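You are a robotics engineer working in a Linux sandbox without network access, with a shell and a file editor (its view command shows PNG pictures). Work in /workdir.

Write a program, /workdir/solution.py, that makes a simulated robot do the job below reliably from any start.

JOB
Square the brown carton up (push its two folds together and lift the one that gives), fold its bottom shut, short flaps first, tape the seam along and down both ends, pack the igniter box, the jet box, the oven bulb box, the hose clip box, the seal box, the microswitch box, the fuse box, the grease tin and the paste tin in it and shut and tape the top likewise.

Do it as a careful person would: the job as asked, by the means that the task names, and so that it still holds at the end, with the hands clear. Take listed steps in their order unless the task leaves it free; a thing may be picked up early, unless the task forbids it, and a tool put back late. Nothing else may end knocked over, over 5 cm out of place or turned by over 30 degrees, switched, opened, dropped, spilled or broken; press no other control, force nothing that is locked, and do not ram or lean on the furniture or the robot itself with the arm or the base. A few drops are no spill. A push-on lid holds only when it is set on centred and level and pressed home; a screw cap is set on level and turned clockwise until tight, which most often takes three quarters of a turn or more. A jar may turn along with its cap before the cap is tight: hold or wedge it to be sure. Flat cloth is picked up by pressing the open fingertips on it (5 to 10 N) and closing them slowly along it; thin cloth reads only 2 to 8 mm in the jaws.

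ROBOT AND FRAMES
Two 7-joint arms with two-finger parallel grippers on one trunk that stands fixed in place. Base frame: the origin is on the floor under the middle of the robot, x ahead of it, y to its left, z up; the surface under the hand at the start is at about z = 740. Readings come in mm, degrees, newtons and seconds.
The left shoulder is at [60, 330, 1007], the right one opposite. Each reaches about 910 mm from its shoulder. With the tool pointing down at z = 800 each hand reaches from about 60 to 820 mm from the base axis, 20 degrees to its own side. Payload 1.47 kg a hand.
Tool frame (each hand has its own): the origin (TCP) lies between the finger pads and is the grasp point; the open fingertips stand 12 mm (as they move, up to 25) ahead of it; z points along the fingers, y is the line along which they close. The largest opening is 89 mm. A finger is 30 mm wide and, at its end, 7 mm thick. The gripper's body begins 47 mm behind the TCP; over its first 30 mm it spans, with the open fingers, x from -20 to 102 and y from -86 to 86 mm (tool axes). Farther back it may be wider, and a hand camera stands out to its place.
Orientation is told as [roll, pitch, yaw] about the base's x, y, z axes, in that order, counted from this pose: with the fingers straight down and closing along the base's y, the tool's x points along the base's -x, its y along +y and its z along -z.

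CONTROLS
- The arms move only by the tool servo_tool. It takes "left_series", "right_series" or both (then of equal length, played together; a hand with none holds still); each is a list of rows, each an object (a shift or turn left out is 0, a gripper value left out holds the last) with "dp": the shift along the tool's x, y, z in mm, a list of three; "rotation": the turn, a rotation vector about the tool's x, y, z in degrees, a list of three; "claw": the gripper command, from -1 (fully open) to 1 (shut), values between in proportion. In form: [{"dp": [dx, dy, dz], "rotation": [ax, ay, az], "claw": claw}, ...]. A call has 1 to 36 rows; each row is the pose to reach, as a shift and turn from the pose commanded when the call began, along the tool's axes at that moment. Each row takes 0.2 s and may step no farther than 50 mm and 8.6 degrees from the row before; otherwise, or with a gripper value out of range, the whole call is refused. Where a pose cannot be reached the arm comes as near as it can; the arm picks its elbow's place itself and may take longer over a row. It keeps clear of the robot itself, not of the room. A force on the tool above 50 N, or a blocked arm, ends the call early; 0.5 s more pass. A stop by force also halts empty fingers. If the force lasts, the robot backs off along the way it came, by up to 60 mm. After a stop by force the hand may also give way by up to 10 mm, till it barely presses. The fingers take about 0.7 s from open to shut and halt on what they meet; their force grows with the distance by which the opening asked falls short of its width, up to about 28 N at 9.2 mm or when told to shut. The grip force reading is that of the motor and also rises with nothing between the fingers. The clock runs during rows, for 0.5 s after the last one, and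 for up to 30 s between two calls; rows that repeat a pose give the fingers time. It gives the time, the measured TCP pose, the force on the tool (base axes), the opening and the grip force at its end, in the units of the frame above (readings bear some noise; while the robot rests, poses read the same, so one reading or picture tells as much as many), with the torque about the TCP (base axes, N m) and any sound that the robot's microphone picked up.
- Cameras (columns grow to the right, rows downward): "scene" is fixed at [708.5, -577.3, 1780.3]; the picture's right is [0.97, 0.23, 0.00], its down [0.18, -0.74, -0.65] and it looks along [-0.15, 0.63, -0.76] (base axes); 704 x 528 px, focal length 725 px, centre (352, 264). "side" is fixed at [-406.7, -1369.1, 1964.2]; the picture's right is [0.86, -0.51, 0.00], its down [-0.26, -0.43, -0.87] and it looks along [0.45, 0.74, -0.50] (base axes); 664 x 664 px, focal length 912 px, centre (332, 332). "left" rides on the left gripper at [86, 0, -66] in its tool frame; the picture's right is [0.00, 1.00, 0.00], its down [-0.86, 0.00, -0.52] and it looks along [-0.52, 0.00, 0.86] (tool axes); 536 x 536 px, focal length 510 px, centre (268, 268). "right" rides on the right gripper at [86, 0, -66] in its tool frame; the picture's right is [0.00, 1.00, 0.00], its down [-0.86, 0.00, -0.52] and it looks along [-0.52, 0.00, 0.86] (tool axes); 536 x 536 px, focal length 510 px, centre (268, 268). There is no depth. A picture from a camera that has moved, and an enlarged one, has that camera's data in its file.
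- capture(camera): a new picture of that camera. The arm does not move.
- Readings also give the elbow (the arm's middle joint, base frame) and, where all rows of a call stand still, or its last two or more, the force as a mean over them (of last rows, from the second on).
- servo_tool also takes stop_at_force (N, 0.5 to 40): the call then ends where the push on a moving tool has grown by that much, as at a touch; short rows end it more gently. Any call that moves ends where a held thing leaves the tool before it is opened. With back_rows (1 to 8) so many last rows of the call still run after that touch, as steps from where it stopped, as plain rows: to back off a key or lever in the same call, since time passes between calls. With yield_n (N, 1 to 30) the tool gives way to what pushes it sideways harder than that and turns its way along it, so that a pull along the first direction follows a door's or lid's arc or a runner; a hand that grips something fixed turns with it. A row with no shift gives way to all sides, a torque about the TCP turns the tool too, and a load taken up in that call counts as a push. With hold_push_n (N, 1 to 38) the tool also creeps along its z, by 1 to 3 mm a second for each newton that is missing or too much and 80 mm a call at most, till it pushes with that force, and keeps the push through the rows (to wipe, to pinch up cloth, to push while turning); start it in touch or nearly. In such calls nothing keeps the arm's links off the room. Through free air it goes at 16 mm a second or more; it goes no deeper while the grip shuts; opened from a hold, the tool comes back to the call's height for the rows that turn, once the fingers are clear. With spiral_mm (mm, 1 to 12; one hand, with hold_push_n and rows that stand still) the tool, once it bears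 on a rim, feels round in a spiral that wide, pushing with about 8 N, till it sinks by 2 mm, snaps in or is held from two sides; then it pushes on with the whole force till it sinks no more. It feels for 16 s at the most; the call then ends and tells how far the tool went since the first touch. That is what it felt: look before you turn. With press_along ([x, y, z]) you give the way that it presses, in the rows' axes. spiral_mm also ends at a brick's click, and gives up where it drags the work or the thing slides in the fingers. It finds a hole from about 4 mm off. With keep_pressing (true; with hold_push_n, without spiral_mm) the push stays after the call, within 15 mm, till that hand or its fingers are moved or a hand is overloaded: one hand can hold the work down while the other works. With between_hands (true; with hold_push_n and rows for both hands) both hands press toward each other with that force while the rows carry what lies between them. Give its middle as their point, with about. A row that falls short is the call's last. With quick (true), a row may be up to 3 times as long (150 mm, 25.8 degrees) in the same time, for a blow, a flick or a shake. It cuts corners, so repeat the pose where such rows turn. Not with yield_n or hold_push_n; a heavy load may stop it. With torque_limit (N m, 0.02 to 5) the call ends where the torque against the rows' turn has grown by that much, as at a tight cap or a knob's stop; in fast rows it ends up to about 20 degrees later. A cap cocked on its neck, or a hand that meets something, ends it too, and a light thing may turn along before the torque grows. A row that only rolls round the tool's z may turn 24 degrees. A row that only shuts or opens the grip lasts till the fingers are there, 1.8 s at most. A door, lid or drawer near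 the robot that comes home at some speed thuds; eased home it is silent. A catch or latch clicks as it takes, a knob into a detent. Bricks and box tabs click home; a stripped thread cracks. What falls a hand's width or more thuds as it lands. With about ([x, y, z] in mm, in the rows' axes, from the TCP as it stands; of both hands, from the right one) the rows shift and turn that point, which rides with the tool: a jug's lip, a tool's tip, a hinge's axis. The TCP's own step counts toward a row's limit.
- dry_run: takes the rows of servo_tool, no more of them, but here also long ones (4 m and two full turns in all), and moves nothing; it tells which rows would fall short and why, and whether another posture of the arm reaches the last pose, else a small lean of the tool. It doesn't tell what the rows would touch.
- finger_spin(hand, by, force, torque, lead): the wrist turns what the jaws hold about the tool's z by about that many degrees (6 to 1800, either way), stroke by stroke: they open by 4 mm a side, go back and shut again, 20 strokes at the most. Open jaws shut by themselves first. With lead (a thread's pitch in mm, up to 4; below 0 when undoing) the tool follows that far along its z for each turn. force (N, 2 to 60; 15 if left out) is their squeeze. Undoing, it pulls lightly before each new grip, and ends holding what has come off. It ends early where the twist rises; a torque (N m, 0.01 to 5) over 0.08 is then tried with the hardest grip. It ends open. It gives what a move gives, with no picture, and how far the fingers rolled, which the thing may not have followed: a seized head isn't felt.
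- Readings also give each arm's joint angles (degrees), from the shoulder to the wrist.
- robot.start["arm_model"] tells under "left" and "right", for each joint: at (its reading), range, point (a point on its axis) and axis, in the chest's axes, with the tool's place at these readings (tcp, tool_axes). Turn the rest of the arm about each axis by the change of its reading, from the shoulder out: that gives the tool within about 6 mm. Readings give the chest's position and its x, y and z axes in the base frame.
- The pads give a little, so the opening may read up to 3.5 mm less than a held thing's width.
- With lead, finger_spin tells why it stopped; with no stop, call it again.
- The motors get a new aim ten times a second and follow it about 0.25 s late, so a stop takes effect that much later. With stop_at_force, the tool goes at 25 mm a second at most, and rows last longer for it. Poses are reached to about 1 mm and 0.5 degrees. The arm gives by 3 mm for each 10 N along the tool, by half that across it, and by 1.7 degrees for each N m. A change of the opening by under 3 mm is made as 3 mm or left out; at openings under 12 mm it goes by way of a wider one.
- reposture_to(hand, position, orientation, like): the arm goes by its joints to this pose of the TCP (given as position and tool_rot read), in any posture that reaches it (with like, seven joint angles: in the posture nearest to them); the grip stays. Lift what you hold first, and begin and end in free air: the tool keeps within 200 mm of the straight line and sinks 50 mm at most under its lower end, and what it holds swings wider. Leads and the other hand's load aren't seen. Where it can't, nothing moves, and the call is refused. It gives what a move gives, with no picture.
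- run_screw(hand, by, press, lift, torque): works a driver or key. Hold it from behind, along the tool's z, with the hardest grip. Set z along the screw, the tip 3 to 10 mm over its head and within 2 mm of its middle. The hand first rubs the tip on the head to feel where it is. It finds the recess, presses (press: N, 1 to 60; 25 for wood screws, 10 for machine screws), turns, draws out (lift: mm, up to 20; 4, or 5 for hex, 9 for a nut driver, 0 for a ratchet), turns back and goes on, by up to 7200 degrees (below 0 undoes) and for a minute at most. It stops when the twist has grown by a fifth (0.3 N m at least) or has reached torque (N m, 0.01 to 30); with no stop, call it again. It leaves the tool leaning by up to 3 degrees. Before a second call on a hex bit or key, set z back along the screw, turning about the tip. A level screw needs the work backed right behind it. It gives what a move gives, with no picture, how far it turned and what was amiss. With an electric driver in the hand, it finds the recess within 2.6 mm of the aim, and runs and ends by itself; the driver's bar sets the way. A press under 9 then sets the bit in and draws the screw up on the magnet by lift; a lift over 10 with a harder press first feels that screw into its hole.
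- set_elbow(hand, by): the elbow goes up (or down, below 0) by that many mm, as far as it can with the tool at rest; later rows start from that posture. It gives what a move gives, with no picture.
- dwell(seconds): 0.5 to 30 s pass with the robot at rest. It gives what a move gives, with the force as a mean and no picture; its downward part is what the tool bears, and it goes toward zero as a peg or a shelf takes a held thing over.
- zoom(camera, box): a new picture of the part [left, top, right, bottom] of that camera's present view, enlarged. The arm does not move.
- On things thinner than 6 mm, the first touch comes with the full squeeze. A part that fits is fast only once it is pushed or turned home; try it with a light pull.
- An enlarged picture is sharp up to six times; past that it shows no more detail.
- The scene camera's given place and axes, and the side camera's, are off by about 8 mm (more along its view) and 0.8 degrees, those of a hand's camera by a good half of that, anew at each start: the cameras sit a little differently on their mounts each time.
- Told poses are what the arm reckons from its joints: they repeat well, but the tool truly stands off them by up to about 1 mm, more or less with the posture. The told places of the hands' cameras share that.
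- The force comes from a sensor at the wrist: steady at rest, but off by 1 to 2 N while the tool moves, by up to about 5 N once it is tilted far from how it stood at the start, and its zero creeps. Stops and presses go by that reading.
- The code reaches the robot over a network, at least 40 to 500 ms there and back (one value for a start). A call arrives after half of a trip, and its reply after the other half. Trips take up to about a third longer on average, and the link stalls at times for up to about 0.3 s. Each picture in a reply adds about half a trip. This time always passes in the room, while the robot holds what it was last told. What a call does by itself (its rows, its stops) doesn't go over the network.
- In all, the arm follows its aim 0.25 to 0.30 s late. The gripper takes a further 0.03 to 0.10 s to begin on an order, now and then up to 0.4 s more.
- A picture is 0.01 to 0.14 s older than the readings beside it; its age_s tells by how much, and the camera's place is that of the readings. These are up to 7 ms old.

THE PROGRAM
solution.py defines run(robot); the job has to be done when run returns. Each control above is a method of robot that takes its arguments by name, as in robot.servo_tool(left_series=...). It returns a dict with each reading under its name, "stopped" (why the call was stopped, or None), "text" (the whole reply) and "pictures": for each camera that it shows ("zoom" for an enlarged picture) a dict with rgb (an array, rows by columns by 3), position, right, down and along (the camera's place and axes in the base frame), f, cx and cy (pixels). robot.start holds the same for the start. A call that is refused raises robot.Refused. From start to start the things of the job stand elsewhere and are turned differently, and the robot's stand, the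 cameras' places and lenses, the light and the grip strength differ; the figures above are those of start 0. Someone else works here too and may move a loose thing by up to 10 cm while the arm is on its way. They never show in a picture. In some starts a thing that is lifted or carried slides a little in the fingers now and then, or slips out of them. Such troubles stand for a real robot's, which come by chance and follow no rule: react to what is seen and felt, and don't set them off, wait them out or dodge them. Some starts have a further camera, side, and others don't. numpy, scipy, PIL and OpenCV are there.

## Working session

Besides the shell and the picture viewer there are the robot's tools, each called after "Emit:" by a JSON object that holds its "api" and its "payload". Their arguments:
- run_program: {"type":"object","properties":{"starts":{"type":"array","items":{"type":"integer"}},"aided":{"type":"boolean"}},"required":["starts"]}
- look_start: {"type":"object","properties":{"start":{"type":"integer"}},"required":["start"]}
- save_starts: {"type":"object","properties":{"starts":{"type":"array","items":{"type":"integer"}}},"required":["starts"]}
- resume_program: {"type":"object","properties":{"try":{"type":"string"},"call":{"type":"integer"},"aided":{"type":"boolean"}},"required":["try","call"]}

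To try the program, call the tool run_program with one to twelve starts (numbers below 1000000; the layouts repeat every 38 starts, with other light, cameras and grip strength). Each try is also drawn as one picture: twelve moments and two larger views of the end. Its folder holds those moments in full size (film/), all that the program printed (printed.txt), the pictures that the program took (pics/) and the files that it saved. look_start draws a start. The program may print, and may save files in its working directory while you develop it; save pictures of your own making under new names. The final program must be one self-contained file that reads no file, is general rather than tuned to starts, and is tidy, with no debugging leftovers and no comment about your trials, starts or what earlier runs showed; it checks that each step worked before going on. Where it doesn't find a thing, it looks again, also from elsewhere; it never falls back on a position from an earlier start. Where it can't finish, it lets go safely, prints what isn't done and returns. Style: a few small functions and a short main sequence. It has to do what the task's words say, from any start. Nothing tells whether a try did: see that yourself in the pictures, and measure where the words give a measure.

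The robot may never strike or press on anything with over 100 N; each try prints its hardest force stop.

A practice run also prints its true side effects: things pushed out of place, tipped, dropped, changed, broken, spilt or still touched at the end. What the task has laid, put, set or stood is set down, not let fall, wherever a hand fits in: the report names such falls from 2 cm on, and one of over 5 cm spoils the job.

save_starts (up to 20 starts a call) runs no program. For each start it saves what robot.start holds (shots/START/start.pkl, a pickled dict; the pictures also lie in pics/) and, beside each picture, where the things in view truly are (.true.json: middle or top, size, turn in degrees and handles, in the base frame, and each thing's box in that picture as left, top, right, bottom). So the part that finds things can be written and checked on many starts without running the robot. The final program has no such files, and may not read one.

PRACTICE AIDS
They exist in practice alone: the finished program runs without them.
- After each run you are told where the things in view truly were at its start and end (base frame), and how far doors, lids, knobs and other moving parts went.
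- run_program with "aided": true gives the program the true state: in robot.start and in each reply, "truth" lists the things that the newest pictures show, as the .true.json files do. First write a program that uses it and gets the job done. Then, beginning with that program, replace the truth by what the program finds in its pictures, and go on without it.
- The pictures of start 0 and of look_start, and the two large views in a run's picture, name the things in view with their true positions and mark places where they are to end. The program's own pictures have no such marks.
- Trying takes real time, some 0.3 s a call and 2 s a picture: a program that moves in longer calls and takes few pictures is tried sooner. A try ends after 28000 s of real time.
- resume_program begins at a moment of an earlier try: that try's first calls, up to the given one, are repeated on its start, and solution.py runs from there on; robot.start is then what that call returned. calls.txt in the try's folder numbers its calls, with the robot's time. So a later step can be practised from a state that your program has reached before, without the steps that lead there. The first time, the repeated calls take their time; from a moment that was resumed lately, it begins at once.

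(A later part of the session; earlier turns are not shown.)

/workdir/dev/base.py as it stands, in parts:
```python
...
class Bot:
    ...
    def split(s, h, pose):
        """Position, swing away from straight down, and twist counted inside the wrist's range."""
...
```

View /workdir/v/ends.png

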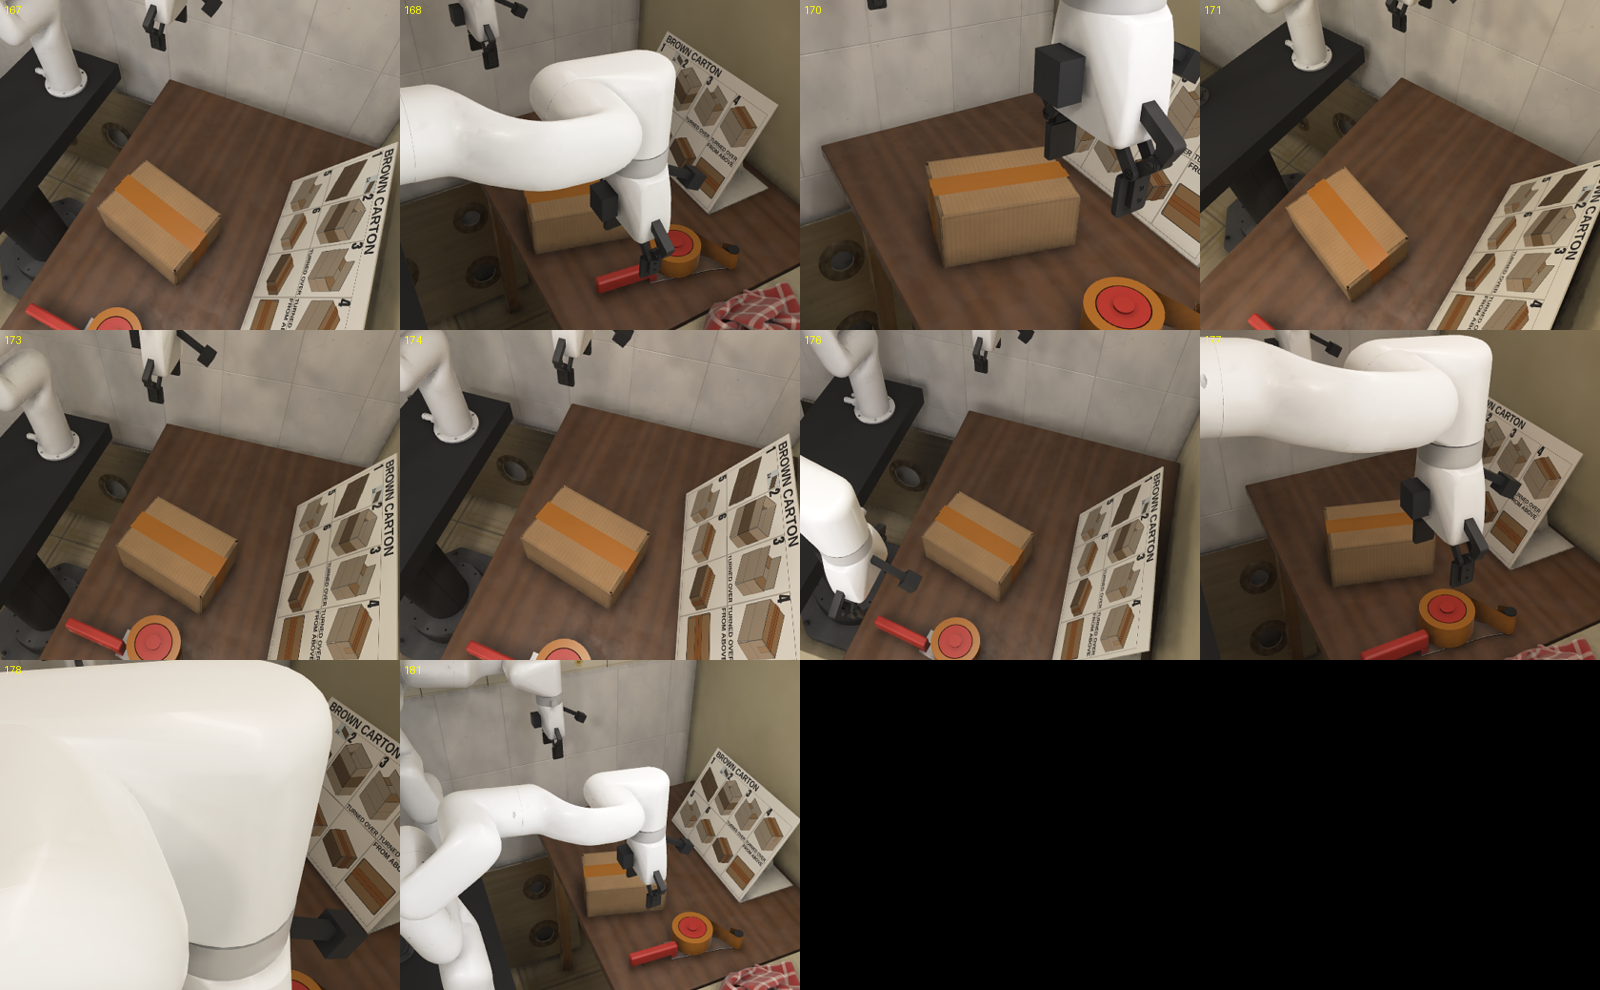

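View /workdir/v/tapes.png

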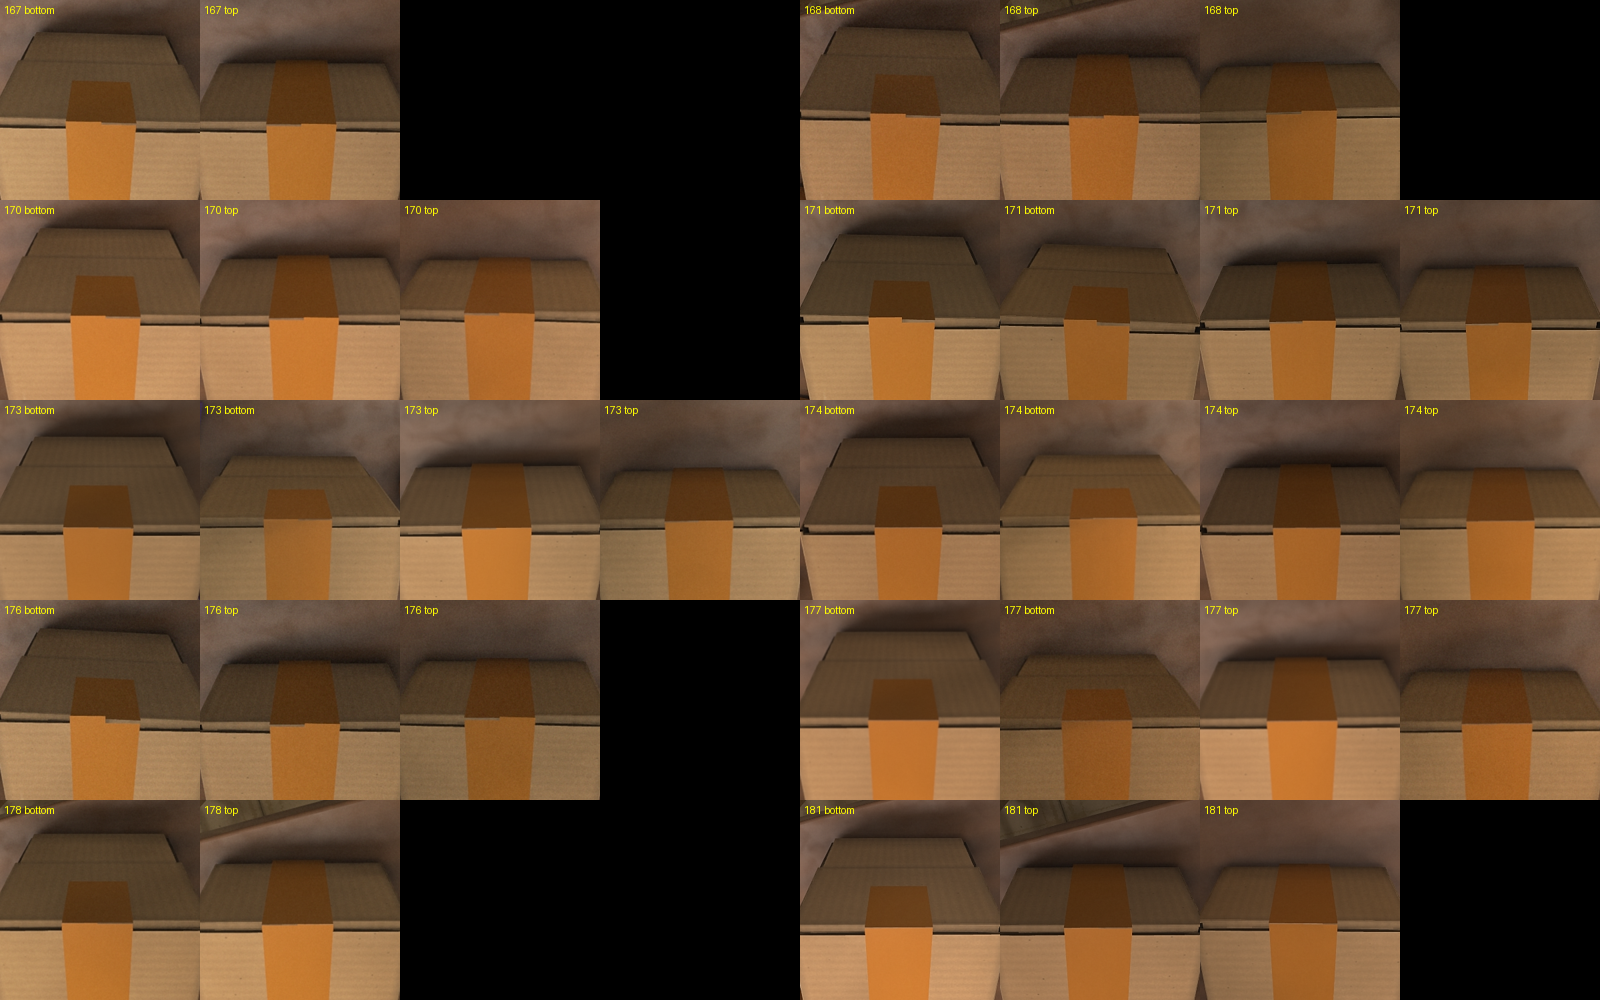

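```bash
cd /workdir && python3 - <<'E'
from PIL import Image, ImageDraw
import glob, json
def pics(s): return [f for f in sorted(glob.glob(f'runs/069_start{s}/pics/*.png')) if ('left' in f or 'right' in f)]
im=Image.new('RGB',(8*200,200+400))
for k,(s,n) in enumerate([(167,263),(167,673),(168,269),(170,261),(176,263),(178,261),(178,747),(181,264)]):
    f=next(f for f in pics(s) if int(f.split('/')[-1][:3])>n)
    p=Image.open(f).convert('RGB').crop((118,118,418,418)).resize((200,200)); ImageDraw.Draw(p).text((4,4),f'{s} far '+('bottom' if n<400 else 'top'),fill=(255,255,0)); im.paste(p,(k*200,0))
for k,(s,n) in enumerate([(171,656),(173,679),(174,681),(176,688)]):
    L=[f for f in pics(s) if int(f.split('/')[-1][:3])<n and 'left' in f]
    print(s,[f.split('/')[-1][:3] for f in L[-7:]])
    p=Image.open(L[-5]).convert('RGB').crop((88,88,448,448)).resize((400,400)); ImageDraw.Draw(p).text((4,4),f'{s}',fill=(255,255,0)); im.paste(p,(k*400,200))
im.save('v/a.png')
E
```

```text
171 ['475', '488', '502', '520', '542', '559', '652']
173 ['501', '516', '529', '549', '569', '585', '673']
174 ['504', '517', '532', '552', '572', '589', '676']
176 ['509', '523', '537', '555', '578', '594', '684']
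```

View /workdir/v/a.png

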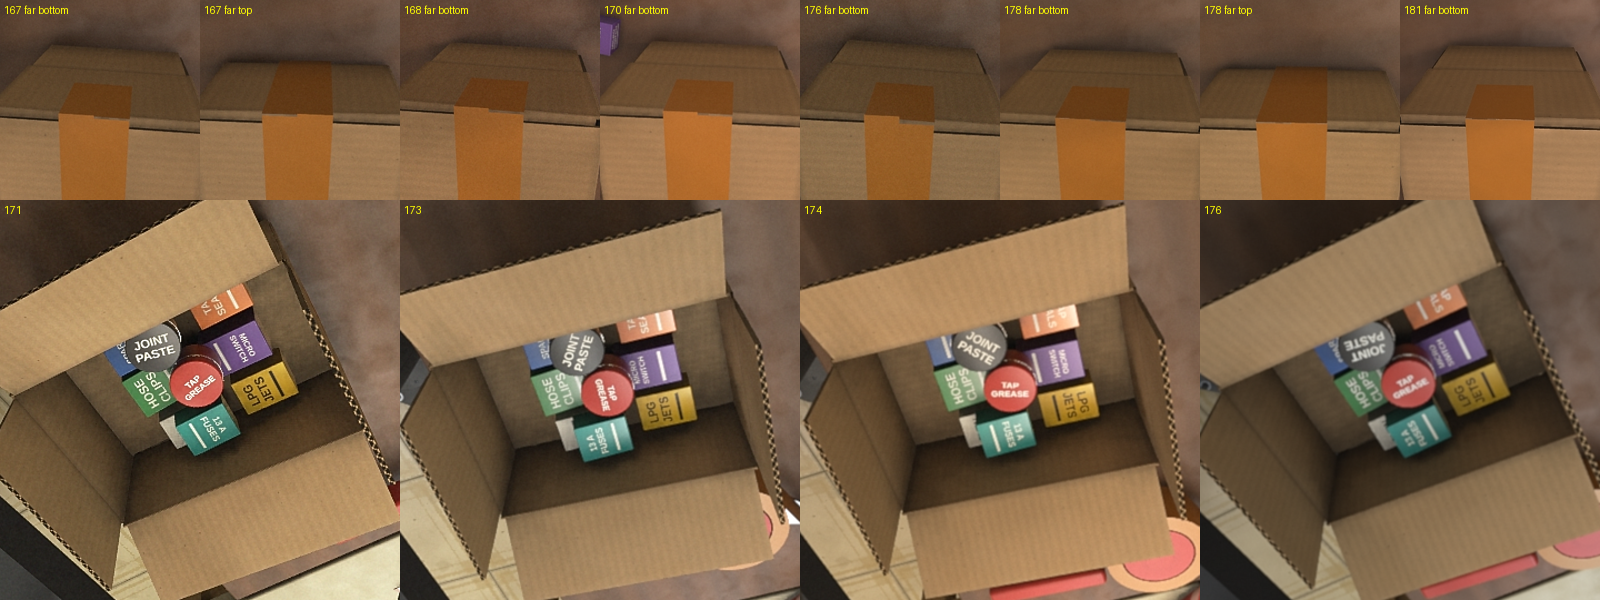

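```bash
cd /workdir && cmp solution.py v/final_069.py && echo "identical to the tested build" && python3 -c "import ast;ast.parse(open('solution.py').read());print('parses')" && wc -l solution.py && grep -nE "open\(|truth|pickle|imwrite|\.save\(|np\.load" solution.py; grep -nE "^(import|from) " solution.py
```

```text
identical to the tested build
parses
1538 solution.py
2:import collections
3:import contextlib
4:import functools
5:import itertools
7:import cv2
8:import numpy as np
9:from scipy.ndimage import gaussian_filter1d, map_coordinates
10:from scipy.optimize import least_squares
11:from scipy.spatial.transform import Rotation as Rot
```

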